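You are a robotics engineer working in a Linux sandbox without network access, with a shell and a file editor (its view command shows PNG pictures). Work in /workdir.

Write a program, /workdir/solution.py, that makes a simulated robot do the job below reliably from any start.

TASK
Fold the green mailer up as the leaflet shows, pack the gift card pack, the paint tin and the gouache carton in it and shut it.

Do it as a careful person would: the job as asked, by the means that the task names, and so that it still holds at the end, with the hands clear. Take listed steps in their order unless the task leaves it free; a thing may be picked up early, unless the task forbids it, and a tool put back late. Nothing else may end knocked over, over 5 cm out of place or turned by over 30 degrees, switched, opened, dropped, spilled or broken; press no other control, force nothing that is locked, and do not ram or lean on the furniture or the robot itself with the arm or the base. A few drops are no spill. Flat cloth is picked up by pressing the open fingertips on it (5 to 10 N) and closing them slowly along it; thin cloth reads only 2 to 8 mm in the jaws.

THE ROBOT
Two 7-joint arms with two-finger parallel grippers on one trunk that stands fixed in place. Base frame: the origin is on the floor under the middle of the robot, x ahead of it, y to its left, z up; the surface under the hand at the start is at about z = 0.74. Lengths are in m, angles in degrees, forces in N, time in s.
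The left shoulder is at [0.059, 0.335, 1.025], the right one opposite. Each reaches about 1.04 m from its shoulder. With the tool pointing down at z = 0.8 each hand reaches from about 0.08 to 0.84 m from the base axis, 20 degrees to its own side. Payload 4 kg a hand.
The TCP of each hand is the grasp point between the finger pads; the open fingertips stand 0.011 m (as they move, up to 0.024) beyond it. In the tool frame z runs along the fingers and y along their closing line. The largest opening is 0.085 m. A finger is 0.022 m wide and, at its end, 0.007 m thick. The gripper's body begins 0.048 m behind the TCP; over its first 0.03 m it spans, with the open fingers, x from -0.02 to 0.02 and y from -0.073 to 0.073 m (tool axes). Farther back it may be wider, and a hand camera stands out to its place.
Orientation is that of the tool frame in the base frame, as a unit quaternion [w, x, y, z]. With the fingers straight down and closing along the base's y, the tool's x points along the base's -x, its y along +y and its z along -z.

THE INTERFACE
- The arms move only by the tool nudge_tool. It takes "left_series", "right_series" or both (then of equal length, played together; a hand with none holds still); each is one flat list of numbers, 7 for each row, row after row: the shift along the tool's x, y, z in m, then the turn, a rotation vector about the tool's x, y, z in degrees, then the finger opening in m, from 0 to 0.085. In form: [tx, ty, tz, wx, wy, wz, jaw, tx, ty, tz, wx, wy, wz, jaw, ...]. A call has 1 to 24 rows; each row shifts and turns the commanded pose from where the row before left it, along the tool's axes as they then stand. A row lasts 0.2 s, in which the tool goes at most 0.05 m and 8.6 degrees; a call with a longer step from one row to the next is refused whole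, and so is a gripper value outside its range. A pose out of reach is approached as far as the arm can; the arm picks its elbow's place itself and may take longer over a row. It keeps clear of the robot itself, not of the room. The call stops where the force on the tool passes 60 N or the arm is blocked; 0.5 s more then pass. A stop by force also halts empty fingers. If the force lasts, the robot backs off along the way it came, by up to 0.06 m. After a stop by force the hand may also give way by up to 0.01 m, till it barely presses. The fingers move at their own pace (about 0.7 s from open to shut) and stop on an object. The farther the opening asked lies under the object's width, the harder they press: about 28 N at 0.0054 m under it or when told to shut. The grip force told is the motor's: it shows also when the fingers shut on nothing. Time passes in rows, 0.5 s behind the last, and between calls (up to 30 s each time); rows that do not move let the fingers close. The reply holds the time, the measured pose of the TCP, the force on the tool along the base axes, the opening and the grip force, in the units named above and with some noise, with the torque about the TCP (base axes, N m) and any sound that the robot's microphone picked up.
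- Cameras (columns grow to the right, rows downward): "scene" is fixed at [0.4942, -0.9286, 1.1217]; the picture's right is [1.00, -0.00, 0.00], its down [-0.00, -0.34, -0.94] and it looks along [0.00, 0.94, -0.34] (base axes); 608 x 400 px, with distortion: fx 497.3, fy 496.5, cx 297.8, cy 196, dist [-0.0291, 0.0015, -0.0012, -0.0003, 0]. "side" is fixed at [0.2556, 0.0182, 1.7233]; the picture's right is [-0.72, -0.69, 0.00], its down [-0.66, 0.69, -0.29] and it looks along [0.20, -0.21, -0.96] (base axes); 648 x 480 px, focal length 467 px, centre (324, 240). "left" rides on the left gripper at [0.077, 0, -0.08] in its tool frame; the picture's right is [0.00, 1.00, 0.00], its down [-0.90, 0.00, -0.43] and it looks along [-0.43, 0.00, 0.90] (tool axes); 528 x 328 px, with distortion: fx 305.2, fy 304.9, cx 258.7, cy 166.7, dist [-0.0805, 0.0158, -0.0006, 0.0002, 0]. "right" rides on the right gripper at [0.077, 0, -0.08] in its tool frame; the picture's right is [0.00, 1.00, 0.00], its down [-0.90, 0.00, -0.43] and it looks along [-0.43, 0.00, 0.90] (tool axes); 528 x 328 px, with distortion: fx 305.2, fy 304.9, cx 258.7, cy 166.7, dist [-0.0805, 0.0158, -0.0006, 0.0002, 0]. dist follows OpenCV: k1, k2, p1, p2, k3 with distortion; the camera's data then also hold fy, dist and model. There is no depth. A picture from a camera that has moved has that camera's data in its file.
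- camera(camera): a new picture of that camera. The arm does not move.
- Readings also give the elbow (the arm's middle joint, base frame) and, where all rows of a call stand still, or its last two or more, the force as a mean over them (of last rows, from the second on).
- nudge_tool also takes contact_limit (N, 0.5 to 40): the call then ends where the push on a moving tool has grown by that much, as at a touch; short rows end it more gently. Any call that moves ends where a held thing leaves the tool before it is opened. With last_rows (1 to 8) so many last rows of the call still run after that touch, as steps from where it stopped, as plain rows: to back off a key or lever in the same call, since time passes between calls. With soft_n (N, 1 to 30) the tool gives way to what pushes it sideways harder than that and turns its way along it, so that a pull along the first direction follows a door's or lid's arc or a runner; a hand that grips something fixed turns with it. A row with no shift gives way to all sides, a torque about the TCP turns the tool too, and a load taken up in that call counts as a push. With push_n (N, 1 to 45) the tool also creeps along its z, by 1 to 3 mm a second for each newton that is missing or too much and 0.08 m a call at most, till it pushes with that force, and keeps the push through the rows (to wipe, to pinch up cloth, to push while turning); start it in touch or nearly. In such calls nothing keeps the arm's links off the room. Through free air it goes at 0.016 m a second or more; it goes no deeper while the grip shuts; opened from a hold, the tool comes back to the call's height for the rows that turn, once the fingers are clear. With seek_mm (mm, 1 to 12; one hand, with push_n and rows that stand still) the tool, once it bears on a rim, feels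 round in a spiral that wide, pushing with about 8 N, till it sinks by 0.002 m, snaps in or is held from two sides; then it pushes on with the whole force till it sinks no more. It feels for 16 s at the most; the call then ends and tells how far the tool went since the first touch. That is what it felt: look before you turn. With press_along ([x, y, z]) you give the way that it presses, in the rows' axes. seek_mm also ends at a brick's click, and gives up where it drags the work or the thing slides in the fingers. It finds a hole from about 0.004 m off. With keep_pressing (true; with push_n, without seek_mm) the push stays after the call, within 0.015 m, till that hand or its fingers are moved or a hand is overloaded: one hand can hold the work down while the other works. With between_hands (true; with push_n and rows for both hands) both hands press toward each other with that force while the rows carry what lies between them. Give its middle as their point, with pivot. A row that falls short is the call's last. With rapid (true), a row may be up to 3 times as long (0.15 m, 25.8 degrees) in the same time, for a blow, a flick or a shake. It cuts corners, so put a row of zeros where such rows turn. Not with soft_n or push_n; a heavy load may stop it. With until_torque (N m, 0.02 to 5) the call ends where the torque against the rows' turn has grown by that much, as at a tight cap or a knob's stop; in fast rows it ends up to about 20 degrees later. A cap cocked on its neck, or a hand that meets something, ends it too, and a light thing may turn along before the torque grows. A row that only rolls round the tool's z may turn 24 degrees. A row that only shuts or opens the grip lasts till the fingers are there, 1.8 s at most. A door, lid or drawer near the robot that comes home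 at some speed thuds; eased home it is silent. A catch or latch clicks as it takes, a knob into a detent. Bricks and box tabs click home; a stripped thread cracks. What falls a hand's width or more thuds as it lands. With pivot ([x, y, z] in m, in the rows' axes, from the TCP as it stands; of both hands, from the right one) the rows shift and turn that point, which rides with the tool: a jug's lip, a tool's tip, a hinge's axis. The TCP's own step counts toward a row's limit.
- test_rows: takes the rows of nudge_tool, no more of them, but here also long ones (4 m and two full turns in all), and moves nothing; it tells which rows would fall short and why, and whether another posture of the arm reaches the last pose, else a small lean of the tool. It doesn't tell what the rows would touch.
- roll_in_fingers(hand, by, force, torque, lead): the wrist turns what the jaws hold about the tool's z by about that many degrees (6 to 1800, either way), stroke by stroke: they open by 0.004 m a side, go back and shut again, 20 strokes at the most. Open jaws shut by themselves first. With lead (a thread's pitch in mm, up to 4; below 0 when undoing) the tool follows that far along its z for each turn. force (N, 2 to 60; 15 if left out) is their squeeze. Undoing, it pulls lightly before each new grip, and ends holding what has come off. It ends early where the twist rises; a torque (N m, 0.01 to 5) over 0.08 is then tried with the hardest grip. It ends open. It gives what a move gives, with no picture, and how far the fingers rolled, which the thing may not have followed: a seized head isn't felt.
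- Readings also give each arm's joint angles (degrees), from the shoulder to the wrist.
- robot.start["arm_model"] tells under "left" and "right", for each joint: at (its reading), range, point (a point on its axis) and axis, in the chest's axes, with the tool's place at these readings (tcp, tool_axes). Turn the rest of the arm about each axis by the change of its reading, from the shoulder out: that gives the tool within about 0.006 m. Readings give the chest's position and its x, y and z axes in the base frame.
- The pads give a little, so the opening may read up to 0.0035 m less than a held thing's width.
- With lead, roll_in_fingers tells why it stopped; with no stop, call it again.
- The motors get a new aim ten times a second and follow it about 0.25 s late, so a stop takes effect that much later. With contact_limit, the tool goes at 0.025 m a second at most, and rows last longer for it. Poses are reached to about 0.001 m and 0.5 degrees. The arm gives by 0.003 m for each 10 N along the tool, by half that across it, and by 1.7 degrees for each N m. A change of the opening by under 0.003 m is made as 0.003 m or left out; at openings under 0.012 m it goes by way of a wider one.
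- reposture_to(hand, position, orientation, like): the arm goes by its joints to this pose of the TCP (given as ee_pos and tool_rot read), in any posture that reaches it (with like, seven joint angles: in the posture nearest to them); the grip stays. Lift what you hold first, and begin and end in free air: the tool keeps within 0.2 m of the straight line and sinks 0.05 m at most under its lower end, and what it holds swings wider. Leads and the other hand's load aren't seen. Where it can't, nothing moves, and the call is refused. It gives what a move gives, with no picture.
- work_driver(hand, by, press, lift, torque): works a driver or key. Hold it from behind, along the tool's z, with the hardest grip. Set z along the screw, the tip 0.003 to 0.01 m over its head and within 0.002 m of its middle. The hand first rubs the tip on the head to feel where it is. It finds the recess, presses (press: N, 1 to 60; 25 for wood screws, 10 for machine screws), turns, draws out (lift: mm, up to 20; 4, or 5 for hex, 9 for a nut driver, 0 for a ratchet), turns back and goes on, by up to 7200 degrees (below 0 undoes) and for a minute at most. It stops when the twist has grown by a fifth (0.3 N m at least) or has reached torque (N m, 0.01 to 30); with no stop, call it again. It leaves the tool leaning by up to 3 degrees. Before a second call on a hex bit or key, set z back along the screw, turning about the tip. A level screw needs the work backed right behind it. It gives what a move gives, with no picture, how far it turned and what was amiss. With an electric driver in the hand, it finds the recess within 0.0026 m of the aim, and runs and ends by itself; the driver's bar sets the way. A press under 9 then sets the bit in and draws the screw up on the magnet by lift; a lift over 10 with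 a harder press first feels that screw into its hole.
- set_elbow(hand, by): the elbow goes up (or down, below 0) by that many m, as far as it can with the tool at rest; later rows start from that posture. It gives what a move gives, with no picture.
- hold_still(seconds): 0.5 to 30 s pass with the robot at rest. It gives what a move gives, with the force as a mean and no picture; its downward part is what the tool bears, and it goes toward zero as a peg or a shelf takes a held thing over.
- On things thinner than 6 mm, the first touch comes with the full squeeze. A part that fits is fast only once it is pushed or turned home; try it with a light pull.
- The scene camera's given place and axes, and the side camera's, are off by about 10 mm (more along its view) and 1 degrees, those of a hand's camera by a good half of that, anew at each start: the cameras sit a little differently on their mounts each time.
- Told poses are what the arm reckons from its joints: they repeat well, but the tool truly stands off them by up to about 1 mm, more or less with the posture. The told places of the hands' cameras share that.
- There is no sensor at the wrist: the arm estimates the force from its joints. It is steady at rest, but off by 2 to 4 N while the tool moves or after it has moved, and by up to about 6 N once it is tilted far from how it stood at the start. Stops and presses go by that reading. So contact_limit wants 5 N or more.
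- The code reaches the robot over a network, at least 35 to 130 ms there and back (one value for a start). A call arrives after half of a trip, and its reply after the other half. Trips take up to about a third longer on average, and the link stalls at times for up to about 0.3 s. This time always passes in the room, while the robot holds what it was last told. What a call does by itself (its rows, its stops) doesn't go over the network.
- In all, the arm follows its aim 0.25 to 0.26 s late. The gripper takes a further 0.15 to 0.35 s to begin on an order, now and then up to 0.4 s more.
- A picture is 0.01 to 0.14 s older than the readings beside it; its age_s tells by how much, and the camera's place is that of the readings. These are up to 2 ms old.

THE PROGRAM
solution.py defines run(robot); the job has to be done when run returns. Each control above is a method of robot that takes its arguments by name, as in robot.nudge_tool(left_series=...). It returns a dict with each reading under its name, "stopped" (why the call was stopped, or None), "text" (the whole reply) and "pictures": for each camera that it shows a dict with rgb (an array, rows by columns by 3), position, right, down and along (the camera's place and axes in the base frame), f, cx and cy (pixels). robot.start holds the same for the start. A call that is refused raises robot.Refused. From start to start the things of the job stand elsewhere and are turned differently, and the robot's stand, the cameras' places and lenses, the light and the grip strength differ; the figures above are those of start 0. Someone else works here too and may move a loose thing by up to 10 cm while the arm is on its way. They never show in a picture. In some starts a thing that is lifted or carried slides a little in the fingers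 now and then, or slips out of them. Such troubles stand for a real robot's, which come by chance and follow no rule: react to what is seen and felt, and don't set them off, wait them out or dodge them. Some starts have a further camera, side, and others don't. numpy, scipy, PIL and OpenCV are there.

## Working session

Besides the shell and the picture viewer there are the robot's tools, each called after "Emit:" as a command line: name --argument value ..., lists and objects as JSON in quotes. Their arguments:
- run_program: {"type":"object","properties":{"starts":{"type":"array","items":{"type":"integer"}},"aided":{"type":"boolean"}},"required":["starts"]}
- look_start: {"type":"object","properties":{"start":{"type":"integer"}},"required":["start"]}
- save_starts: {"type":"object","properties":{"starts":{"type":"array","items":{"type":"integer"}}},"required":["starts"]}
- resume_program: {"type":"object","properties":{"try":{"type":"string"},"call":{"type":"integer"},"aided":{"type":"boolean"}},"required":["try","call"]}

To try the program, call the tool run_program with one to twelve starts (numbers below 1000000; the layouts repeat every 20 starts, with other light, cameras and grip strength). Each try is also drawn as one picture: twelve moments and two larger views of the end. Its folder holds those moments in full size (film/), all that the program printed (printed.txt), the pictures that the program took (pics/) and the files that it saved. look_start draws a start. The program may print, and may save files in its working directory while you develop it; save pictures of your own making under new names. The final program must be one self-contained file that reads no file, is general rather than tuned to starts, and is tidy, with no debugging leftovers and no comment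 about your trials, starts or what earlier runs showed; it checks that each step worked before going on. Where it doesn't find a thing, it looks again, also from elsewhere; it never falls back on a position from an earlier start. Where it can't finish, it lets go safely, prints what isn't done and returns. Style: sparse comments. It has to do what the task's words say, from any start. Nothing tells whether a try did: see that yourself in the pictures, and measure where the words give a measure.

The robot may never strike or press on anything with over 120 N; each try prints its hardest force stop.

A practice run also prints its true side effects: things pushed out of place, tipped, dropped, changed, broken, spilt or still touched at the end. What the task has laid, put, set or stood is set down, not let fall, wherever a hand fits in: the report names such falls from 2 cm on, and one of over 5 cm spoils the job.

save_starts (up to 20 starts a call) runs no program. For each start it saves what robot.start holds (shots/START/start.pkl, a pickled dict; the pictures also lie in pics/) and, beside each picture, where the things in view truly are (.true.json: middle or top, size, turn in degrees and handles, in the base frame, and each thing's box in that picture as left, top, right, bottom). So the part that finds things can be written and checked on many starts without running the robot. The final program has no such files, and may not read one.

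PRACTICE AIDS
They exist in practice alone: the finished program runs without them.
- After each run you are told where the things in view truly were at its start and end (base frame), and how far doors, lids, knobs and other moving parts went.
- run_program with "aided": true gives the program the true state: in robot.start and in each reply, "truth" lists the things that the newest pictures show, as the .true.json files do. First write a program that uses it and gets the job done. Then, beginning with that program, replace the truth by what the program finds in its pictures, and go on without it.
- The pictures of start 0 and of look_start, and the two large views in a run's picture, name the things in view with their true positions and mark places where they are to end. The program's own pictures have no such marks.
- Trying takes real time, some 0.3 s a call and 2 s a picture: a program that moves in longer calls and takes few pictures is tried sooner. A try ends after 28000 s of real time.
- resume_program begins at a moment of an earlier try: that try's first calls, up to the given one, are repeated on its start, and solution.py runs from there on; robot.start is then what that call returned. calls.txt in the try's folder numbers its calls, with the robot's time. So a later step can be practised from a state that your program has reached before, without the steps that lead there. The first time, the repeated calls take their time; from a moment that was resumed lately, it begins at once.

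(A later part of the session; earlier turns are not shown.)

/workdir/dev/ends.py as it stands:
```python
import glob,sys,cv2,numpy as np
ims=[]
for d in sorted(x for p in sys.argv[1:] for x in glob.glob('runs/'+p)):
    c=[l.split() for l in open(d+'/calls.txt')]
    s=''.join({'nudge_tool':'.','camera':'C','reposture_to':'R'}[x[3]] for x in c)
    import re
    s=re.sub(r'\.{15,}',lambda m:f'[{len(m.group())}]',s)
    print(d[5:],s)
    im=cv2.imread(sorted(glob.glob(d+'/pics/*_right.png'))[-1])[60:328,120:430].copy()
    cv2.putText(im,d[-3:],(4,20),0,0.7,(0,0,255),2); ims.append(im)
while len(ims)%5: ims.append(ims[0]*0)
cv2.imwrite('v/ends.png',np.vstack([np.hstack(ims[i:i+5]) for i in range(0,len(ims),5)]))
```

Emit:
run_program --starts '[120,121,122,123,124,125,126,127,128,129]'

```text
start 120: the program ran to its end; ended at 572 s after 308 calls; force stops 0; side effects: none; picture: runs/079_start120/film.png
truly, at the start (base frame, m): green mailer middle [0.42, -0.192, 0.741], turned -130.0 degrees; gift card pack middle [0.451, 0.145, 0.752], turned -82.0 degrees; green mailer inside top [0.423, -0.194, 0.743], turned -130.0 degrees; paint tin middle [0.362, 0.129, 0.752], turned -77.0 degrees; gouache carton middle [0.533, 0.159, 0.753], turned -78.0 degrees; green mailer back wall middle [0.485, -0.247, 0.741], turned to -0.0 degrees (shut 90.0, open 0.0); green mailer lid middle [0.549, -0.301, 0.741], turned to -0.0 degrees (shut 90.0, open 0.0); green mailer left back ear middle [0.554, -0.163, 0.741], turned to 0.0 degrees (shut 90.0, open 0.0); green mailer right back ear middle [0.414, -0.329, 0.741], turned to 0.0 degrees (shut 90.0, open 0.0); green mailer left lid wing middle [0.614, -0.224, 0.741], turned to 0.0 degrees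 (shut 90.0, open 0.0); green mailer left outer wall middle [0.497, -0.1, 0.741], turned to -0.0 degrees (shut 90.0, open 0.0); green mailer right lid wing middle [0.485, -0.378, 0.741], turned to 0.0 degrees (shut 90.0, open 0.0); green mailer right outer wall middle [0.343, -0.283, 0.741], turned to -0.0 degrees (shut 90.0, open 0.0); green mailer left wall top middle [0.52, -0.073, 0.741], turned to 0.0 degrees (shut 90.0, open 0.0); green mailer front wall middle [0.355, -0.137, 0.741], turned to 0.0 degrees (shut 90.0, open 0.0); goods tray middle [0.446, 0.144, 0.745], turned -80.0 degrees
truly, at the end (base frame, m): green mailer middle [0.419, -0.208, 0.741], turned -90.0 degrees; gift card pack middle [0.417, -0.235, 0.751], turned 180.0 degrees; green mailer inside top [0.423, -0.208, 0.743], turned -90.0 degrees; paint tin middle [0.418, -0.242, 0.767], turned 179.0 degrees; gouache carton middle [0.418, -0.175, 0.752], turned -180.0 degrees; green mailer left wall top middle [0.419, -0.123, 0.804], turned to 92.1 degrees (shut 90.0, open 0.0); green mailer left outer wall middle [0.419, -0.12, 0.773], turned to 89.6 degrees (shut 90.0, open 0.0); green mailer right wall top middle [0.419, -0.293, 0.805], turned to 89.6 degrees (shut 90.0, open 0.0); green mailer left lid wing middle [0.42, -0.134, 0.779], turned to 97.2 degrees (shut 90.0, open 0.0); green mailer left inner wall middle [0.419, -0.127, 0.773], turned to 87.2 degrees (shut 90.0, open 0.0); green mailer left front ear middle [0.388, -0.123, 0.772], turned to 89.5 degrees (shut 90.0, open 0.0); green mailer left back ear middle [0.448, -0.123, 0.771], turned to 89.5 degrees (shut 90.0, open 0.0); green mailer right front ear middle [0.388, -0.293, 0.772], turned to 89.5 degrees (shut 90.0,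 open 0.0); green mailer right outer wall middle [0.419, -0.297, 0.773], turned to 89.6 degrees (shut 90.0, open 0.0); green mailer right lid wing middle [0.42, -0.282, 0.779], turned to 98.0 degrees (shut 90.0, open 0.0); green mailer right inner wall middle [0.419, -0.29, 0.774], turned to 89.8 degrees (shut 90.0, open 0.0)
truly, parts that move: green mailer back wall turns from 90 (shut) to 0 (open) degrees: -0 at the start, -0 to 162.1 on the way, 91 at the end; green mailer lid turns from 90 (shut) to 0 (open) degrees: -0 at the start, -59.5 to 91.5 on the way, 91.5 at the end; green mailer left back ear turns from 90 (shut) to 0 (open) degrees: 0 at the start, -77.2 to 154.6 on the way, 89.5 at the end; green mailer right back ear turns from 90 (shut) to 0 (open) degrees: 0 at the start, -77.2 to 154.1 on the way, 89.5 at the end; green mailer left lid wing turns from 90 (shut) to 0 (open) degrees: 0 at the start, 0 to 171.1 on the way, 97.2 at the end; green mailer left outer wall turns from 90 (shut) to 0 (open) degrees: -0 at the start, -0 to 90.4 on the way, 89.6 at the end; green mailer right lid wing turns from 90 (shut) to 0 (open) degrees: 0 at the start, 0 to 172 on the way, 98 at the end; green mailer right outer wall turns from 90 (shut) to 0 (open) degrees: -0 at the start, -0 to 90.4 on the way, 89.6 at the end
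The mailer is folded, packed and shut.

start 121: the program ran to its end; ended at 575 s after 320 calls; force stops 0; side effects: none; picture: runs/079_start121/film.png
truly, at the start (base frame, m): green mailer middle [0.475, -0.233, 0.741], turned -41.0 degrees; gift card pack middle [0.485, 0.167, 0.752], turned -80.0 degrees; green mailer inside top [0.478, -0.23, 0.743], turned -41.0 degrees; paint tin middle [0.397, 0.149, 0.752], turned -75.0 degrees; gouache carton middle [0.566, 0.184, 0.753], turned -76.0 degrees; goods tray middle [0.48, 0.166, 0.745], turned -78.0 degrees; green mailer front wall middle [0.419, -0.297, 0.741], turned to 0.0 degrees (shut 90.0, open 0.0); green mailer back wall middle [0.531, -0.169, 0.741], turned to -0.0 degrees (shut 90.0, open 0.0); green mailer right outer wall middle [0.565, -0.313, 0.741], turned to -0.0 degrees (shut 90.0, open 0.0); green mailer right front ear middle [0.501, -0.368, 0.741], turned to -0.0 degrees (shut 90.0, open 0.0); green mailer right back ear middle [0.612, -0.242, 0.741], turned to 0.0 degrees (shut 90.0, open 0.0); green mailer left outer wall middle [0.385, -0.154, 0.741], turned to -0.0 degrees (shut 90.0, open 0.0); green mailer right wall top middle [0.591, -0.336, 0.741], turned to 0.0 degrees (shut 90.0, open 0.0); green mailer left front ear middle [0.338, -0.225, 0.741], turned to -0.0 degrees (shut 90.0, open 0.0); green mailer left back ear middle [0.449, -0.098, 0.741], turned to 0.0 degrees (shut 90.0, open 0.0); green mailer left wall top middle [0.359, -0.131, 0.741], turned to 0.0 degrees (shut 90.0, open 0.0)
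truly, at the end (base frame, m): green mailer middle [0.42, -0.206, 0.741], turned -90.0 degrees; gift card pack middle [0.421, -0.227, 0.751], turned 180.0 degrees; green mailer inside top [0.424, -0.206, 0.743], turned -90.0 degrees; paint tin middle [0.422, -0.235, 0.767], turned -180.0 degrees; gouache carton middle [0.423, -0.172, 0.752], turned -180.0 degrees; green mailer left wall top middle [0.419, -0.121, 0.805], turned to 88.4 degrees (shut 90.0, open 0.0); green mailer left outer wall middle [0.419, -0.118, 0.773], turned to 89.6 degrees (shut 90.0, open 0.0); green mailer left inner wall middle [0.419, -0.125, 0.774], turned to 90.9 degrees (shut 90.0, open 0.0); green mailer left lid wing middle [0.421, -0.133, 0.779], turned to 98.1 degrees (shut 90.0, open 0.0); green mailer right wall top middle [0.42, -0.291, 0.804], turned to 92.8 degrees (shut 90.0, open 0.0); green mailer left front ear middle [0.389, -0.121, 0.772], turned to 89.5 degrees (shut 90.0, open 0.0); green mailer left back ear middle [0.449, -0.121, 0.771], turned to 89.5 degrees (shut 90.0, open 0.0); green mailer right front ear middle [0.39, -0.292, 0.772], turned to 89.5 degrees (shut 90.0, open 0.0); green mailer right outer wall middle [0.42, -0.295, 0.773], turned to 89.6 degrees (shut 90.0, open 0.0); green mailer right lid wing middle [0.422, -0.28, 0.779], turned to 97.3 degrees (shut 90.0, open 0.0); green mailer right inner wall middle [0.42, -0.288, 0.773], turned to 86.5 degrees (shut 90.0, open 0.0)
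truly, parts that move: green mailer front wall turns from 90 (shut) to 0 (open) degrees: 0 at the start, 0 to 105.3 on the way, 89.3 at the end; green mailer back wall turns from 90 (shut) to 0 (open) degrees: -0 at the start, -0 to 162.1 on the way, 91 at the end; green mailer right outer wall turns from 90 (shut) to 0 (open) degrees: -0 at the start, -0.2 to 90.4 on the way, 89.6 at the end; green mailer right front ear turns from 90 (shut) to 0 (open) degrees: -0 at the start, -0 to 159.9 on the way, 89.5 at the end; green mailer right back ear turns from 90 (shut) to 0 (open) degrees: 0 at the start, -77 to 152.4 on the way, 89.5 at the end; green mailer left outer wall turns from 90 (shut) to 0 (open) degrees: -0 at the start, -0 to 90.4 on the way, 89.6 at the end; green mailer right wall top turns from 90 (shut) to 0 (open) degrees: 0 at the start, 0 to 99.4 on the way, 92.8 at the end; green mailer left front ear turns from 90 (shut) to 0 (open) degrees: -0 at the start, -0 to 155.9 on the way, 89.5 at the end
The mailer is folded, packed and shut.

start 122: the program ran to its end; ended at 548 s after 304 calls; force stops 0; side effects: none; picture: runs/079_start122/film.png
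truly, at the start (base frame, m): green mailer middle [0.355, -0.181, 0.741], turned -97.0 degrees; gift card pack middle [0.396, 0.164, 0.752], turned -93.0 degrees; green mailer inside top [0.359, -0.182, 0.743], turned -97.0 degrees; paint tin middle [0.306, 0.166, 0.752], turned -88.0 degrees; gouache carton middle [0.479, 0.163, 0.753], turned -89.0 degrees; green mailer right lid wing middle [0.511, -0.302, 0.741], turned to 0.0 degrees (shut 90.0, open 0.0); green mailer tuck flap middle [0.603, -0.213, 0.741], turned to -0.0 degrees (shut 90.0, open 0.0); green mailer lid middle [0.523, -0.203, 0.741], turned to -0.0 degrees (shut 90.0, open 0.0); green mailer right back ear middle [0.425, -0.3, 0.741], turned to 0.0 degrees (shut 90.0, open 0.0); green mailer back wall middle [0.44, -0.192, 0.741], turned to -0.0 degrees (shut 90.0, open 0.0); green mailer left lid wing middle [0.536, -0.103, 0.741], turned to 0.0 degrees (shut 90.0, open 0.0); green mailer right outer wall middle [0.34, -0.3, 0.741], turned to -0.0 degrees (shut 90.0, open 0.0); goods tray middle [0.391, 0.165, 0.745], turned -91.0 degrees; green mailer right wall top middle [0.335, -0.335, 0.741], turned to 0.0 degrees (shut 90.0, open 0.0); green mailer right inner wall middle [0.331, -0.369, 0.741], turned to 0.0 degrees (shut 90.0, open 0.0); mailer leaflet middle [0.846, -0.2, 0.873], turned -109.0 degrees
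truly, at the end (base frame, m): green mailer middle [0.42, -0.208, 0.741], turned -90.0 degrees; gift card pack middle [0.422, -0.232, 0.751], turned 180.0 degrees; green mailer inside top [0.424, -0.208, 0.743], turned -90.0 degrees; paint tin middle [0.42, -0.239, 0.767], turned 179.0 degrees; gouache carton middle [0.421, -0.174, 0.752], turned 180.0 degrees; green mailer left wall top middle [0.42, -0.123, 0.804], turned to 91.8 degrees (shut 90.0, open 0.0); green mailer left outer wall middle [0.42, -0.12, 0.773], turned to 89.6 degrees (shut 90.0, open 0.0); green mailer right wall top middle [0.42, -0.294, 0.804], turned to 92.7 degrees (shut 90.0, open 0.0); green mailer left lid wing middle [0.421, -0.134, 0.779], turned to 96.3 degrees (shut 90.0, open 0.0); green mailer left inner wall middle [0.42, -0.127, 0.773], turned to 87.5 degrees (shut 90.0, open 0.0); green mailer left front ear middle [0.39, -0.123, 0.772], turned to 89.5 degrees (shut 90.0, open 0.0); green mailer left back ear middle [0.45, -0.123, 0.771], turned to 89.5 degrees (shut 90.0, open 0.0); green mailer right front ear middle [0.389, -0.293, 0.772], turned to 89.5 degrees (shut 90.0, open 0.0); green mailer right outer wall middle [0.42, -0.297, 0.773], turned to 89.6 degrees (shut 90.0, open 0.0); green mailer right lid wing middle [0.421, -0.283, 0.779], turned to 95.6 degrees (shut 90.0, open 0.0); green mailer right inner wall middle [0.42, -0.29, 0.773], turned to 86.6 degrees (shut 90.0, open 0.0)
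truly, parts that move: green mailer right lid wing turns from 90 (shut) to 0 (open) degrees: 0 at the start, 0 to 168.8 on the way, 95.6 at the end; green mailer tuck flap turns from 90 (shut) to 0 (open) degrees: -0 at the start, -0.5 to 115.6 on the way, 88.1 at the end; green mailer lid turns from 90 (shut) to 0 (open) degrees: -0 at the start, -59.9 to 91.5 on the way, 91.5 at the end; green mailer right back ear turns from 90 (shut) to 0 (open) degrees: 0 at the start, -76.4 to 152.1 on the way, 89.5 at the end; green mailer back wall turns from 90 (shut) to 0 (open) degrees: -0 at the start, -0 to 161.9 on the way, 91 at the end; green mailer left lid wing turns from 90 (shut) to 0 (open) degrees: 0 at the start, 0 to 168.4 on the way, 96.3 at the end; green mailer right outer wall turns from 90 (shut) to 0 (open) degrees: -0 at the start, -0 to 90.4 on the way, 89.6 at the end; green mailer right wall top turns from 90 (shut) to 0 (open) degrees: 0 at the start, 0 to 99.4 on the way, 92.7 at the end
The mailer is folded, packed and shut.

start 123: the program ran to its end; ended at 546 s after 298 calls; force stops 0; side effects: none; picture: runs/079_start123/film.png
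truly, at the start (base frame, m): green mailer middle [0.411, -0.177, 0.741], turned -102.0 degrees; gift card pack middle [0.469, 0.169, 0.752], turned -89.0 degrees; green mailer inside top [0.415, -0.178, 0.743], turned -102.0 degrees; paint tin middle [0.379, 0.165, 0.752], turned -84.0 degrees; gouache carton middle [0.552, 0.173, 0.753], turned -85.0 degrees; goods tray middle [0.464, 0.169, 0.745], turned -87.0 degrees; green mailer back wall middle [0.494, -0.195, 0.741], turned to -0.0 degrees (shut 90.0, open 0.0); green mailer lid middle [0.576, -0.213, 0.741], turned to -0.0 degrees (shut 90.0, open 0.0); green mailer left back ear middle [0.516, -0.089, 0.741], turned to 0.0 degrees (shut 90.0, open 0.0); green mailer left lid wing middle [0.598, -0.115, 0.741], turned to 0.0 degrees (shut 90.0, open 0.0); green mailer right back ear middle [0.47, -0.301, 0.741], turned to 0.0 degrees (shut 90.0, open 0.0); green mailer right lid wing middle [0.555, -0.311, 0.741], turned to 0.0 degrees (shut 90.0, open 0.0); green mailer left outer wall middle [0.436, -0.06, 0.741], turned to -0.0 degrees (shut 90.0, open 0.0); green mailer tuck flap middle [0.655, -0.23, 0.741], turned to -0.0 degrees (shut 90.0, open 0.0); green mailer right outer wall middle [0.385, -0.295, 0.741], turned to -0.0 degrees (shut 90.0, open 0.0); green mailer left inner wall middle [0.45, 0.008, 0.741], turned to 0.0 degrees (shut 90.0, open 0.0)
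truly, at the end (base frame, m): green mailer middle [0.42, -0.208, 0.741], turned -90.0 degrees; gift card pack middle [0.421, -0.234, 0.751], turned -180.0 degrees; green mailer inside top [0.424, -0.208, 0.743], turned -90.0 degrees; paint tin middle [0.421, -0.239, 0.767], turned -179.0 degrees; gouache carton middle [0.418, -0.174, 0.752], turned -179.0 degrees; green mailer left wall top middle [0.42, -0.123, 0.804], turned to 91.8 degrees (shut 90.0, open 0.0); green mailer left outer wall middle [0.42, -0.12, 0.773], turned to 89.6 degrees (shut 90.0, open 0.0); green mailer right wall top middle [0.42, -0.293, 0.804], turned to 92.9 degrees (shut 90.0, open 0.0); green mailer left lid wing middle [0.421, -0.134, 0.779], turned to 96.6 degrees (shut 90.0, open 0.0); green mailer left inner wall middle [0.42, -0.127, 0.773], turned to 87.6 degrees (shut 90.0, open 0.0); green mailer left front ear middle [0.389, -0.123, 0.772], turned to 89.5 degrees (shut 90.0, open 0.0); green mailer left back ear middle [0.449, -0.123, 0.771], turned to 89.5 degrees (shut 90.0, open 0.0); green mailer right front ear middle [0.39, -0.293, 0.772], turned to 89.5 degrees (shut 90.0, open 0.0); green mailer right outer wall middle [0.42, -0.297, 0.773], turned to 89.6 degrees (shut 90.0, open 0.0); green mailer right lid wing middle [0.422, -0.282, 0.779], turned to 97.7 degrees (shut 90.0, open 0.0); green mailer right inner wall middle [0.42, -0.29, 0.773], turned to 86.4 degrees (shut 90.0, open 0.0)
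truly, parts that move: green mailer back wall turns from 90 (shut) to 0 (open) degrees: -0 at the start, -0 to 162.2 on the way, 91.1 at the end; green mailer lid turns from 90 (shut) to 0 (open) degrees: -0 at the start, -60 to 91.4 on the way, 91.3 at the end; green mailer left back ear turns from 90 (shut) to 0 (open) degrees: 0 at the start, -77.3 to 157.5 on the way, 89.5 at the end; green mailer left lid wing turns from 90 (shut) to 0 (open) degrees: 0 at the start, 0 to 172 on the way, 96.6 at the end; green mailer right back ear turns from 90 (shut) to 0 (open) degrees: 0 at the start, -77.3 to 155.8 on the way, 89.5 at the end; green mailer right lid wing turns from 90 (shut) to 0 (open) degrees: 0 at the start, 0 to 172 on the way, 97.7 at the end; green mailer left outer wall turns from 90 (shut) to 0 (open) degrees: -0 at the start, -0 to 90.4 on the way, 89.6 at the end; green mailer tuck flap turns from 90 (shut) to 0 (open) degrees: -0 at the start, -0.5 to 115.6 on the way, 88.3 at the end
The mailer is folded, packed and shut.

start 124: the program ran to its end; ended at 556 s after 301 calls; force stops 0; side effects: none; picture: runs/079_start124/film.png
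truly, at the start (base frame, m): green mailer middle [0.453, -0.18, 0.741], turned -98.0 degrees; gift card pack middle [0.484, 0.228, 0.752], turned -92.0 degrees; green mailer inside top [0.457, -0.181, 0.743], turned -98.0 degrees; paint tin middle [0.394, 0.227, 0.752], turned -87.0 degrees; gouache carton middle [0.567, 0.228, 0.753], turned -88.0 degrees; green mailer back wall middle [0.538, -0.192, 0.741], turned to -0.0 degrees (shut 90.0, open 0.0); green mailer right back ear middle [0.522, -0.299, 0.741], turned to 0.0 degrees (shut 90.0, open 0.0); green mailer right outer wall middle [0.437, -0.299, 0.741], turned to -0.0 degrees (shut 90.0, open 0.0); green mailer right wall top middle [0.432, -0.334, 0.741], turned to 0.0 degrees (shut 90.0, open 0.0); green mailer lid middle [0.621, -0.203, 0.741], turned to -0.0 degrees (shut 90.0, open 0.0); goods tray middle [0.479, 0.228, 0.745], turned -90.0 degrees; green mailer right lid wing middle [0.607, -0.303, 0.741], turned to 0.0 degrees (shut 90.0, open 0.0); green mailer front wall middle [0.369, -0.169, 0.741], turned to 0.0 degrees (shut 90.0, open 0.0); green mailer right front ear middle [0.355, -0.276, 0.741], turned to -0.0 degrees (shut 90.0, open 0.0); green mailer left back ear middle [0.551, -0.084, 0.741], turned to 0.0 degrees (shut 90.0, open 0.0); green mailer right inner wall middle [0.427, -0.368, 0.741], turned to 0.0 degrees (shut 90.0, open 0.0)
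truly, at the end (base frame, m): green mailer middle [0.419, -0.209, 0.741], turned -90.0 degrees; gift card pack middle [0.42, -0.229, 0.751], turned 180.0 degrees; green mailer inside top [0.423, -0.209, 0.743], turned -90.0 degrees; paint tin middle [0.421, -0.235, 0.767], turned 180.0 degrees; gouache carton middle [0.42, -0.174, 0.752], turned -180.0 degrees; green mailer left wall top middle [0.419, -0.124, 0.804], turned to 91.7 degrees (shut 90.0, open 0.0); green mailer left outer wall middle [0.419, -0.12, 0.773], turned to 89.6 degrees (shut 90.0, open 0.0); green mailer right wall top middle [0.419, -0.294, 0.804], turned to 93.0 degrees (shut 90.0, open 0.0); green mailer left lid wing middle [0.421, -0.134, 0.779], turned to 96.5 degrees (shut 90.0, open 0.0); green mailer left inner wall middle [0.419, -0.127, 0.773], turned to 87.6 degrees (shut 90.0, open 0.0); green mailer left front ear middle [0.389, -0.124, 0.772], turned to 89.5 degrees (shut 90.0, open 0.0); green mailer left back ear middle [0.449, -0.124, 0.771], turned to 89.5 degrees (shut 90.0, open 0.0); green mailer right front ear middle [0.389, -0.294, 0.772], turned to 89.5 degrees (shut 90.0, open 0.0); green mailer right outer wall middle [0.419, -0.297, 0.773], turned to 89.6 degrees (shut 90.0, open 0.0); green mailer right lid wing middle [0.421, -0.283, 0.779], turned to 96.0 degrees (shut 90.0, open 0.0); green mailer right inner wall middle [0.419, -0.29, 0.773], turned to 86.4 degrees (shut 90.0, open 0.0)
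truly, parts that move: green mailer back wall turns from 90 (shut) to 0 (open) degrees: -0 at the start, -0 to 162 on the way, 91 at the end; green mailer right back ear turns from 90 (shut) to 0 (open) degrees: 0 at the start, -76.9 to 156.4 on the way, 89.5 at the end; green mailer right outer wall turns from 90 (shut) to 0 (open) degrees: -0 at the start, -0 to 90.4 on the way, 89.6 at the end; green mailer right wall top turns from 90 (shut) to 0 (open) degrees: 0 at the start, 0 to 99.3 on the way, 93 at the end; green mailer lid turns from 90 (shut) to 0 (open) degrees: -0 at the start, -59.7 to 91.5 on the way, 91.5 at the end; green mailer right lid wing turns from 90 (shut) to 0 (open) degrees: 0 at the start, 0 to 171.5 on the way, 96 at the end; green mailer front wall turns from 90 (shut) to 0 (open) degrees: 0 at the start, 0 to 104.9 on the way, 89.3 at the end; green mailer right front ear turns from 90 (shut) to 0 (open) degrees: -0 at the start, -0 to 157.6 on the way, 89.5 at the end
The mailer is folded, packed and shut.

start 125: the program ran to its end; ended at 593 s after 328 calls; force stops 0; side effects: none; picture: runs/079_start125/film.png
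truly, at the start (base frame, m): green mailer middle [0.522, -0.192, 0.741], turned -134.0 degrees; gift card pack middle [0.507, 0.229, 0.752], turned -81.0 degrees; green mailer inside top [0.525, -0.194, 0.743], turned -134.0 degrees; paint tin middle [0.418, 0.212, 0.752], turned -76.0 degrees; gouache carton middle [0.588, 0.244, 0.753], turned -77.0 degrees; goods tray middle [0.502, 0.228, 0.745], turned -79.0 degrees; green mailer front wall middle [0.461, -0.133, 0.741], turned to 0.0 degrees (shut 90.0, open 0.0); green mailer back wall middle [0.584, -0.251, 0.741], turned to -0.0 degrees (shut 90.0, open 0.0); green mailer right outer wall middle [0.44, -0.279, 0.741], turned to -0.0 degrees (shut 90.0, open 0.0); green mailer right front ear middle [0.387, -0.213, 0.741], turned to -0.0 degrees (shut 90.0, open 0.0); green mailer right back ear middle [0.508, -0.328, 0.741], turned to 0.0 degrees (shut 90.0, open 0.0); green mailer left outer wall middle [0.605, -0.105, 0.741], turned to -0.0 degrees (shut 90.0, open 0.0); green mailer right wall top middle [0.416, -0.304, 0.741], turned to 0.0 degrees (shut 90.0, open 0.0); green mailer left front ear middle [0.536, -0.055, 0.741], turned to -0.0 degrees (shut 90.0, open 0.0); green mailer left back ear middle [0.658, -0.171, 0.741], turned to 0.0 degrees (shut 90.0, open 0.0); green mailer left wall top middle [0.629, -0.08, 0.741], turned to 0.0 degrees (shut 90.0, open 0.0)
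truly, at the end (base frame, m): green mailer middle [0.421, -0.209, 0.741], turned -90.0 degrees; gift card pack middle [0.422, -0.233, 0.751], turned 180.0 degrees; green mailer inside top [0.425, -0.209, 0.743], turned -90.0 degrees; paint tin middle [0.425, -0.239, 0.767], turned 180.0 degrees; gouache carton middle [0.422, -0.175, 0.752], turned -180.0 degrees; green mailer left wall top middle [0.421, -0.124, 0.804], turned to 91.8 degrees (shut 90.0, open 0.0); green mailer left outer wall middle [0.421, -0.121, 0.773], turned to 89.6 degrees (shut 90.0, open 0.0); green mailer right wall top middle [0.421, -0.295, 0.804], turned to 91.9 degrees (shut 90.0, open 0.0); green mailer left lid wing middle [0.423, -0.135, 0.779], turned to 97.3 degrees (shut 90.0, open 0.0); green mailer left front ear middle [0.391, -0.124, 0.772], turned to 89.5 degrees (shut 90.0, open 0.0); green mailer left inner wall middle [0.421, -0.128, 0.773], turned to 87.6 degrees (shut 90.0, open 0.0); green mailer left back ear middle [0.451, -0.124, 0.771], turned to 89.5 degrees (shut 90.0, open 0.0); green mailer right front ear middle [0.391, -0.295, 0.772], turned to 89.5 degrees (shut 90.0, open 0.0); green mailer right outer wall middle [0.421, -0.298, 0.773], turned to 89.6 degrees (shut 90.0, open 0.0); green mailer right lid wing middle [0.423, -0.284, 0.779], turned to 96.4 degrees (shut 90.0, open 0.0); green mailer right inner wall middle [0.421, -0.291, 0.773], turned to 87.4 degrees (shut 90.0, open 0.0)
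truly, parts that move: green mailer front wall turns from 90 (shut) to 0 (open) degrees: 0 at the start, 0 to 104.5 on the way, 89.4 at the end; green mailer back wall turns from 90 (shut) to 0 (open) degrees: -0 at the start, -0 to 161.9 on the way, 91 at the end; green mailer right outer wall turns from 90 (shut) to 0 (open) degrees: -0 at the start, -0.1 to 90.4 on the way, 89.6 at the end; green mailer right front ear turns from 90 (shut) to 0 (open) degrees: -0 at the start, -0 to 157.2 on the way, 89.5 at the end; green mailer right back ear turns from 90 (shut) to 0 (open) degrees: 0 at the start, -76.6 to 156.4 on the way, 89.5 at the end; green mailer left outer wall turns from 90 (shut) to 0 (open) degrees: -0 at the start, -0 to 90.4 on the way, 89.6 at the end; green mailer right wall top turns from 90 (shut) to 0 (open) degrees: 0 at the start, 0 to 99.4 on the way, 91.9 at the end; green mailer left front ear turns from 90 (shut) to 0 (open) degrees: -0 at the start, -0 to 156.4 on the way, 89.5 at the end
The mailer is folded, packed and shut.

start 126: the program ran to its end; ended at 548 s after 291 calls; force stops 0; side effects: none; picture: runs/079_start126/film.png
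truly, at the start (base frame, m): green mailer middle [0.446, -0.133, 0.741], turned -118.0 degrees; gift card pack middle [0.448, 0.2, 0.752], turned -111.0 degrees; green mailer inside top [0.45, -0.135, 0.743], turned -118.0 degrees; paint tin middle [0.363, 0.23, 0.752], turned -106.0 degrees; gouache carton middle [0.526, 0.172, 0.753], turned -107.0 degrees; green mailer back wall middle [0.522, -0.174, 0.741], turned to -0.0 degrees (shut 90.0, open 0.0); green mailer right back ear middle [0.469, -0.269, 0.741], turned to 0.0 degrees (shut 90.0, open 0.0); green mailer right lid wing middle [0.548, -0.302, 0.741], turned to 0.0 degrees (shut 90.0, open 0.0); green mailer lid middle [0.595, -0.214, 0.741], turned to -0.0 degrees (shut 90.0, open 0.0); green mailer right outer wall middle [0.389, -0.239, 0.741], turned to -0.0 degrees (shut 90.0, open 0.0); green mailer right wall top middle [0.373, -0.27, 0.741], turned to 0.0 degrees (shut 90.0, open 0.0); green mailer right inner wall middle [0.357, -0.3, 0.741], turned to 0.0 degrees (shut 90.0, open 0.0); green mailer left back ear middle [0.572, -0.077, 0.741], turned to 0.0 degrees (shut 90.0, open 0.0); green mailer tuck flap middle [0.666, -0.252, 0.741], turned to -0.0 degrees (shut 90.0, open 0.0); green mailer left lid wing middle [0.643, -0.125, 0.741], turned to 0.0 degrees (shut 90.0, open 0.0); green mailer right front ear middle [0.321, -0.189, 0.741], turned to -0.0 degrees (shut 90.0, open 0.0)
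truly, at the end (base frame, m): green mailer middle [0.42, -0.209, 0.741], turned -90.0 degrees; gift card pack middle [0.421, -0.232, 0.751], turned -180.0 degrees; green mailer inside top [0.424, -0.209, 0.743], turned -90.0 degrees; paint tin middle [0.425, -0.238, 0.767], turned -180.0 degrees; gouache carton middle [0.425, -0.174, 0.752], turned 180.0 degrees; green mailer left wall top middle [0.42, -0.124, 0.804], turned to 91.7 degrees (shut 90.0, open 0.0); green mailer left outer wall middle [0.42, -0.12, 0.773], turned to 89.6 degrees (shut 90.0, open 0.0); green mailer right wall top middle [0.42, -0.294, 0.804], turned to 92.4 degrees (shut 90.0, open 0.0); green mailer left lid wing middle [0.421, -0.135, 0.779], turned to 97.5 degrees (shut 90.0, open 0.0); green mailer left inner wall middle [0.42, -0.127, 0.773], turned to 87.6 degrees (shut 90.0, open 0.0); green mailer left front ear middle [0.39, -0.124, 0.772], turned to 89.5 degrees (shut 90.0, open 0.0); green mailer left back ear middle [0.45, -0.124, 0.771], turned to 89.5 degrees (shut 90.0, open 0.0); green mailer right front ear middle [0.39, -0.294, 0.772], turned to 89.5 degrees (shut 90.0, open 0.0); green mailer right outer wall middle [0.42, -0.297, 0.773], turned to 89.6 degrees (shut 90.0, open 0.0); green mailer right lid wing middle [0.421, -0.283, 0.779], turned to 96.9 degrees (shut 90.0, open 0.0); green mailer right inner wall middle [0.42, -0.29, 0.773], turned to 86.9 degrees (shut 90.0, open 0.0)
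truly, parts that move: green mailer back wall turns from 90 (shut) to 0 (open) degrees: -0 at the start, -0 to 161.8 on the way, 91.1 at the end; green mailer right back ear turns from 90 (shut) to 0 (open) degrees: 0 at the start, -76.1 to 154.7 on the way, 89.5 at the end; green mailer right lid wing turns from 90 (shut) to 0 (open) degrees: 0 at the start, 0 to 169.5 on the way, 96.9 at the end; green mailer lid turns from 90 (shut) to 0 (open) degrees: -0 at the start, -59.6 to 91.4 on the way, 91.4 at the end; green mailer right outer wall turns from 90 (shut) to 0 (open) degrees: -0 at the start, -0 to 90.4 on the way, 89.6 at the end; green mailer right wall top turns from 90 (shut) to 0 (open) degrees: 0 at the start, 0 to 99.2 on the way, 92.4 at the end; green mailer right inner wall turns from 90 (shut) to 0 (open) degrees: 0 at the start, 0 to 109.7 on the way, 86.9 at the end; green mailer left back ear turns from 90 (shut) to 0 (open) degrees: 0 at the start, -76.1 to 155.6 on the way, 89.5 at the end
The mailer is folded, packed and shut.

start 127: the program ran to its end; ended at 567 s after 310 calls; force stops 0; side effects: none; picture: runs/079_start127/film.png
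truly, at the start (base frame, m): green mailer middle [0.366, -0.242, 0.741], turned -91.0 degrees; gift card pack middle [0.443, 0.133, 0.752], turned -83.0 degrees; green mailer inside top [0.37, -0.242, 0.743], turned -91.0 degrees; paint tin middle [0.354, 0.119, 0.752], turned -78.0 degrees; gouache carton middle [0.525, 0.146, 0.753], turned -79.0 degrees; green mailer lid middle [0.535, -0.244, 0.741], turned to -0.0 degrees (shut 90.0, open 0.0); green mailer back wall middle [0.451, -0.243, 0.741], turned to -0.0 degrees (shut 90.0, open 0.0); green mailer tuck flap middle [0.615, -0.246, 0.741], turned to -0.0 degrees (shut 90.0, open 0.0); green mailer right lid wing middle [0.534, -0.345, 0.741], turned to 0.0 degrees (shut 90.0, open 0.0); green mailer left lid wing middle [0.537, -0.144, 0.741], turned to 0.0 degrees (shut 90.0, open 0.0); green mailer right back ear middle [0.448, -0.352, 0.741], turned to 0.0 degrees (shut 90.0, open 0.0); green mailer left back ear middle [0.451, -0.134, 0.741], turned to 0.0 degrees (shut 90.0, open 0.0); goods tray middle [0.438, 0.133, 0.745], turned -81.0 degrees; green mailer right outer wall middle [0.364, -0.362, 0.741], turned to -0.0 degrees (shut 90.0, open 0.0); green mailer left outer wall middle [0.367, -0.122, 0.741], turned to -0.0 degrees (shut 90.0, open 0.0); mailer leaflet middle [0.813, -0.27, 0.873], turned -94.0 degrees
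truly, at the end (base frame, m): green mailer middle [0.419, -0.208, 0.741], turned -90.0 degrees; gift card pack middle [0.418, -0.232, 0.751], turned 180.0 degrees; green mailer inside top [0.423, -0.208, 0.743], turned -90.0 degrees; paint tin middle [0.42, -0.239, 0.767], turned -180.0 degrees; gouache carton middle [0.419, -0.174, 0.752], turned 180.0 degrees; green mailer left wall top middle [0.42, -0.123, 0.804], turned to 91.8 degrees (shut 90.0, open 0.0); green mailer left outer wall middle [0.42, -0.12, 0.773], turned to 89.6 degrees (shut 90.0, open 0.0); green mailer right wall top middle [0.419, -0.293, 0.804], turned to 92.8 degrees (shut 90.0, open 0.0); green mailer left lid wing middle [0.421, -0.134, 0.779], turned to 96.9 degrees (shut 90.0, open 0.0); green mailer left inner wall middle [0.42, -0.127, 0.773], turned to 87.6 degrees (shut 90.0, open 0.0); green mailer left front ear middle [0.389, -0.123, 0.772], turned to 89.5 degrees (shut 90.0, open 0.0); green mailer left back ear middle [0.449, -0.123, 0.771], turned to 89.5 degrees (shut 90.0, open 0.0); green mailer right front ear middle [0.388, -0.293, 0.772], turned to 89.5 degrees (shut 90.0, open 0.0); green mailer right outer wall middle [0.419, -0.297, 0.773], turned to 89.6 degrees (shut 90.0, open 0.0); green mailer right lid wing middle [0.42, -0.283, 0.779], turned to 96.3 degrees (shut 90.0, open 0.0); green mailer right inner wall middle [0.419, -0.29, 0.773], turned to 86.5 degrees (shut 90.0, open 0.0)
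truly, parts that move: green mailer lid turns from 90 (shut) to 0 (open) degrees: -0 at the start, -59.1 to 91.5 on the way, 91.4 at the end; green mailer back wall turns from 90 (shut) to 0 (open) degrees: -0 at the start, -0 to 161.9 on the way, 91 at the end; green mailer tuck flap turns from 90 (shut) to 0 (open) degrees: -0 at the start, -0.6 to 115 on the way, 88.1 at the end; green mailer right lid wing turns from 90 (shut) to 0 (open) degrees: 0 at the start, 0 to 169.6 on the way, 96.3 at the end; green mailer left lid wing turns from 90 (shut) to 0 (open) degrees: 0 at the start, 0 to 169.3 on the way, 96.9 at the end; green mailer right back ear turns from 90 (shut) to 0 (open) degrees: 0 at the start, -76.6 to 158.3 on the way, 89.5 at the end; green mailer left back ear turns from 90 (shut) to 0 (open) degrees: 0 at the start, -76.6 to 155.7 on the way, 89.5 at the end; green mailer right outer wall turns from 90 (shut) to 0 (open) degrees: -0 at the start, -0 to 90.4 on the way, 89.6 at the end
The mailer is folded, packed and shut.

start 128: the program ran to its end; ended at 549 s after 299 calls; force stops 0; side effects: none; picture: runs/079_start128/film.png
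truly, at the start (base frame, m): green mailer middle [0.476, -0.147, 0.741], turned -61.0 degrees; gift card pack middle [0.527, 0.204, 0.752], turned -111.0 degrees; green mailer inside top [0.48, -0.145, 0.743], turned -61.0 degrees; paint tin middle [0.442, 0.233, 0.752], turned -106.0 degrees; gouache carton middle [0.606, 0.177, 0.753], turned -107.0 degrees; goods tray middle [0.523, 0.205, 0.745], turned -109.0 degrees; green mailer front wall middle [0.402, -0.189, 0.741], turned to 0.0 degrees (shut 90.0, open 0.0); green mailer left front ear middle [0.35, -0.093, 0.741], turned to -0.0 degrees (shut 90.0, open 0.0); green mailer left outer wall middle [0.418, -0.042, 0.741], turned to -0.0 degrees (shut 90.0, open 0.0); green mailer back wall middle [0.551, -0.106, 0.741], turned to -0.0 degrees (shut 90.0, open 0.0); green mailer right front ear middle [0.456, -0.283, 0.741], turned to -0.0 degrees (shut 90.0, open 0.0); green mailer left wall top middle [0.401, -0.012, 0.741], turned to 0.0 degrees (shut 90.0, open 0.0); green mailer right outer wall middle [0.535, -0.252, 0.741], turned to -0.0 degrees (shut 90.0, open 0.0); green mailer left back ear middle [0.497, -0.011, 0.741], turned to 0.0 degrees (shut 90.0, open 0.0); green mailer left lid wing middle [0.576, 0.023, 0.741], turned to 0.0 degrees (shut 90.0, open 0.0); green mailer left inner wall middle [0.384, 0.018, 0.741], turned to 0.0 degrees (shut 90.0, open 0.0)
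truly, at the end (base frame, m): green mailer middle [0.419, -0.21, 0.741], turned -90.0 degrees; gift card pack middle [0.423, -0.237, 0.751], turned 179.0 degrees; green mailer inside top [0.423, -0.21, 0.743], turned -90.0 degrees; paint tin middle [0.423, -0.243, 0.767], turned 180.0 degrees; gouache carton middle [0.423, -0.177, 0.752], turned -180.0 degrees; green mailer left wall top middle [0.419, -0.124, 0.804], turned to 92.6 degrees (shut 90.0, open 0.0); green mailer left outer wall middle [0.419, -0.121, 0.773], turned to 89.6 degrees (shut 90.0, open 0.0); green mailer right wall top middle [0.419, -0.295, 0.805], turned to 88.8 degrees (shut 90.0, open 0.0); green mailer left lid wing middle [0.42, -0.136, 0.779], turned to 98.0 degrees (shut 90.0, open 0.0); green mailer left inner wall middle [0.419, -0.128, 0.773], turned to 86.7 degrees (shut 90.0, open 0.0); green mailer left front ear middle [0.388, -0.124, 0.772], turned to 89.5 degrees (shut 90.0, open 0.0); green mailer left back ear middle [0.449, -0.124, 0.771], turned to 89.5 degrees (shut 90.0, open 0.0); green mailer right outer wall middle [0.419, -0.298, 0.773], turned to 89.6 degrees (shut 90.0, open 0.0); green mailer right lid wing middle [0.42, -0.284, 0.779], turned to 96.4 degrees (shut 90.0, open 0.0); green mailer right inner wall middle [0.419, -0.291, 0.774], turned to 90.5 degrees (shut 90.0, open 0.0); green mailer right back ear middle [0.448, -0.295, 0.771], turned to 89.5 degrees (shut 90.0, open 0.0)
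truly, parts that move: green mailer front wall turns from 90 (shut) to 0 (open) degrees: 0 at the start, 0 to 104.3 on the way, 89.3 at the end; green mailer left front ear turns from 90 (shut) to 0 (open) degrees: -0 at the start, -0 to 157.4 on the way, 89.5 at the end; green mailer left outer wall turns from 90 (shut) to 0 (open) degrees: -0 at the start, -0.1 to 90.4 on the way, 89.6 at the end; green mailer back wall turns from 90 (shut) to 0 (open) degrees: -0 at the start, -0 to 161.7 on the way, 91 at the end; green mailer right front ear turns from 90 (shut) to 0 (open) degrees: -0 at the start, -0 to 156.3 on the way, 89.5 at the end; green mailer left wall top turns from 90 (shut) to 0 (open) degrees: 0 at the start, 0 to 99.6 on the way, 92.6 at the end; green mailer right outer wall turns from 90 (shut) to 0 (open) degrees: -0 at the start, -0 to 90.4 on the way, 89.6 at the end; green mailer left back ear turns from 90 (shut) to 0 (open) degrees: 0 at the start, -75.9 to 156.8 on the way, 89.5 at the end
The mailer is folded, packed and shut.

start 129: the program ran to its end; ended at 586 s after 332 calls; force stops 0; side effects: none; picture: runs/079_start129/film.png
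truly, at the start (base frame, m): green mailer middle [0.4, -0.213, 0.741], turned -118.0 degrees; gift card pack middle [0.437, 0.161, 0.752], turned -78.0 degrees; green mailer inside top [0.404, -0.215, 0.743], turned -118.0 degrees; paint tin middle [0.35, 0.14, 0.752], turned -73.0 degrees; gouache carton middle [0.518, 0.181, 0.753], turned -74.0 degrees; goods tray middle [0.433, 0.16, 0.745], turned -76.0 degrees; green mailer back wall middle [0.476, -0.254, 0.741], turned to -0.0 degrees (shut 90.0, open 0.0); green mailer left inner wall middle [0.489, -0.047, 0.741], turned to 0.0 degrees (shut 90.0, open 0.0); green mailer lid middle [0.55, -0.293, 0.741], turned to -0.0 degrees (shut 90.0, open 0.0); green mailer left back ear middle [0.526, -0.157, 0.741], turned to 0.0 degrees (shut 90.0, open 0.0); green mailer right back ear middle [0.424, -0.349, 0.741], turned to 0.0 degrees (shut 90.0, open 0.0); green mailer left lid wing middle [0.597, -0.205, 0.741], turned to 0.0 degrees (shut 90.0, open 0.0); green mailer left wall top middle [0.473, -0.077, 0.741], turned to 0.0 degrees (shut 90.0, open 0.0); green mailer right lid wing middle [0.503, -0.382, 0.741], turned to 0.0 degrees (shut 90.0, open 0.0); green mailer left outer wall middle [0.457, -0.108, 0.741], turned to -0.0 degrees (shut 90.0, open 0.0); green mailer right outer wall middle [0.344, -0.319, 0.741], turned to -0.0 degrees (shut 90.0, open 0.0)
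truly, at the end (base frame, m): green mailer middle [0.42, -0.208, 0.741], turned -90.0 degrees; gift card pack middle [0.42, -0.231, 0.751], turned -179.0 degrees; green mailer inside top [0.424, -0.208, 0.743], turned -90.0 degrees; paint tin middle [0.421, -0.238, 0.767], turned 179.0 degrees; gouache carton middle [0.421, -0.173, 0.752], turned 180.0 degrees; green mailer left wall top middle [0.42, -0.123, 0.805], turned to 90.0 degrees (shut 90.0, open 0.0); green mailer left outer wall middle [0.42, -0.119, 0.773], turned to 89.6 degrees (shut 90.0, open 0.0); green mailer right wall top middle [0.419, -0.293, 0.804], turned to 90.6 degrees (shut 90.0, open 0.0); green mailer left lid wing middle [0.421, -0.134, 0.779], turned to 97.1 degrees (shut 90.0, open 0.0); green mailer left inner wall middle [0.42, -0.127, 0.774], turned to 89.4 degrees (shut 90.0, open 0.0); green mailer left front ear middle [0.389, -0.123, 0.772], turned to 89.5 degrees (shut 90.0, open 0.0); green mailer left back ear middle [0.45, -0.123, 0.771], turned to 89.5 degrees (shut 90.0, open 0.0); green mailer right front ear middle [0.389, -0.293, 0.772], turned to 89.5 degrees (shut 90.0, open 0.0); green mailer right outer wall middle [0.419, -0.297, 0.773], turned to 89.6 degrees (shut 90.0, open 0.0); green mailer right lid wing middle [0.421, -0.282, 0.779], turned to 97.5 degrees (shut 90.0, open 0.0); green mailer right inner wall middle [0.419, -0.289, 0.773], turned to 88.7 degrees (shut 90.0, open 0.0)
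truly, parts that move: green mailer back wall turns from 90 (shut) to 0 (open) degrees: -0 at the start, -0 to 161.9 on the way, 91.1 at the end; green mailer left inner wall turns from 90 (shut) to 0 (open) degrees: 0 at the start, 0 to 109.5 on the way, 89.4 at the end; green mailer lid turns from 90 (shut) to 0 (open) degrees: -0 at the start, -59.4 to 91.4 on the way, 91.4 at the end; green mailer left back ear turns from 90 (shut) to 0 (open) degrees: 0 at the start, -76.6 to 153.3 on the way, 89.5 at the end; green mailer right back ear turns from 90 (shut) to 0 (open) degrees: 0 at the start, -76.6 to 155.5 on the way, 89.5 at the end; green mailer left lid wing turns from 90 (shut) to 0 (open) degrees: 0 at the start, 0 to 169.9 on the way, 97.1 at the end; green mailer left wall top turns from 90 (shut) to 0 (open) degrees: 0 at the start, 0 to 99.6 on the way, 90 at the end; green mailer right lid wing turns from 90 (shut) to 0 (open) degrees: 0 at the start, 0 to 170.9 on the way, 97.5 at the end
The mailer is folded, packed and shut.
```

```bash
cd /workdir && sed -i "s/'reposture_to':'R'/'reposture_to':'R','set_elbow':'E'/" dev/ends.py && python3 dev/ends.py '079*'
```

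```text
079_start120 RR.CC..CC..CC.CC.CC.....CC.CC.....CC..CC[27]C[124]C.CC.C...C..C..C.C.C....C.C.....C...C.C.C....C.C.....C...C.C.C..C.C....C.C.....C..C.C..C[21]CC...CC
079_start121 RR.CC..CC..CC.CC.CC......CC.CC.....CC..CC[27]C[139]C.CC.C...C.C.C....C.C.....C...C.C.C..C..C.C....C.C.....C...C.C.C....C.C.....C..C.C..C[20]CC...CC
079_start122 RR.CC..CC..CC.CC.CC.....CC..CC[27]C[142]C.CC.C...C.C.C....C.C.....C...C.C.C....C.C.....C...C.C.C....C.C.....C..C.C..C[20]CC...CC
079_start123 RR.CC..CC..CC.CC.CC.....CC..CC[27]C[135]C.CC.C...C.C.C....C.C.....C...C.C.C....C.C.....C...C.C.C....C.C.....C..C.C..C[21]CC...CC
079_start124 RR.CC..CC..CC.CC.CC.....CC..CC[27]C[139]C.CC.C...C.C.C....C.C.....C...C.C.C....C.C.....C...C.C.C....C.C.....C..C.C..C[20]CC...CC
079_start125 RR.CC..CC..CC.CC.CC......CC.CC.....CC.CC.....CC..CC[27]C[144]C.CC.C...C.C.C....C.C.....C...C.C.C....C.C.....C...C.C.C....C.C.....C..C.C..C[21]CC...CC
079_start126 RR.CC..CC..CC.CC.CC.....CC..CC[27]C[129]C.CC.C...C.C.C....C.C.....C...C.C.C....C.C.....C...C.C.C....C.C.....C..C.C..C[20]CC...CC
079_start127 RR.CC..CC..CC.CC.CC.....CC..CC[27]C[148]C.CC.C...C.C.C....C.C.....C...C.C.C....C.C.....C...C.C.C....C.C.....C..C.C..C[20]CC...CC
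079_start128 RR.CC..CC..CC.CC.CC.....CC.CC.....CC..CC[27]C[126]C.CC.C...C.C.C....C.C.....C...C.C.C....C.C.....C...C.C.C....C.C.....C..C.C..C[21]CC...CC
079_start129 RR.CC..CC..CC.CC.CC.....CC.CC.....CC.CC.....CC..CC[27]C[149]C.CC.C...C.C.C....C.C.....C...C.C.C....C.C.....C...C.C.C....C.C.....C..C.C..C[21]CC...CC
```

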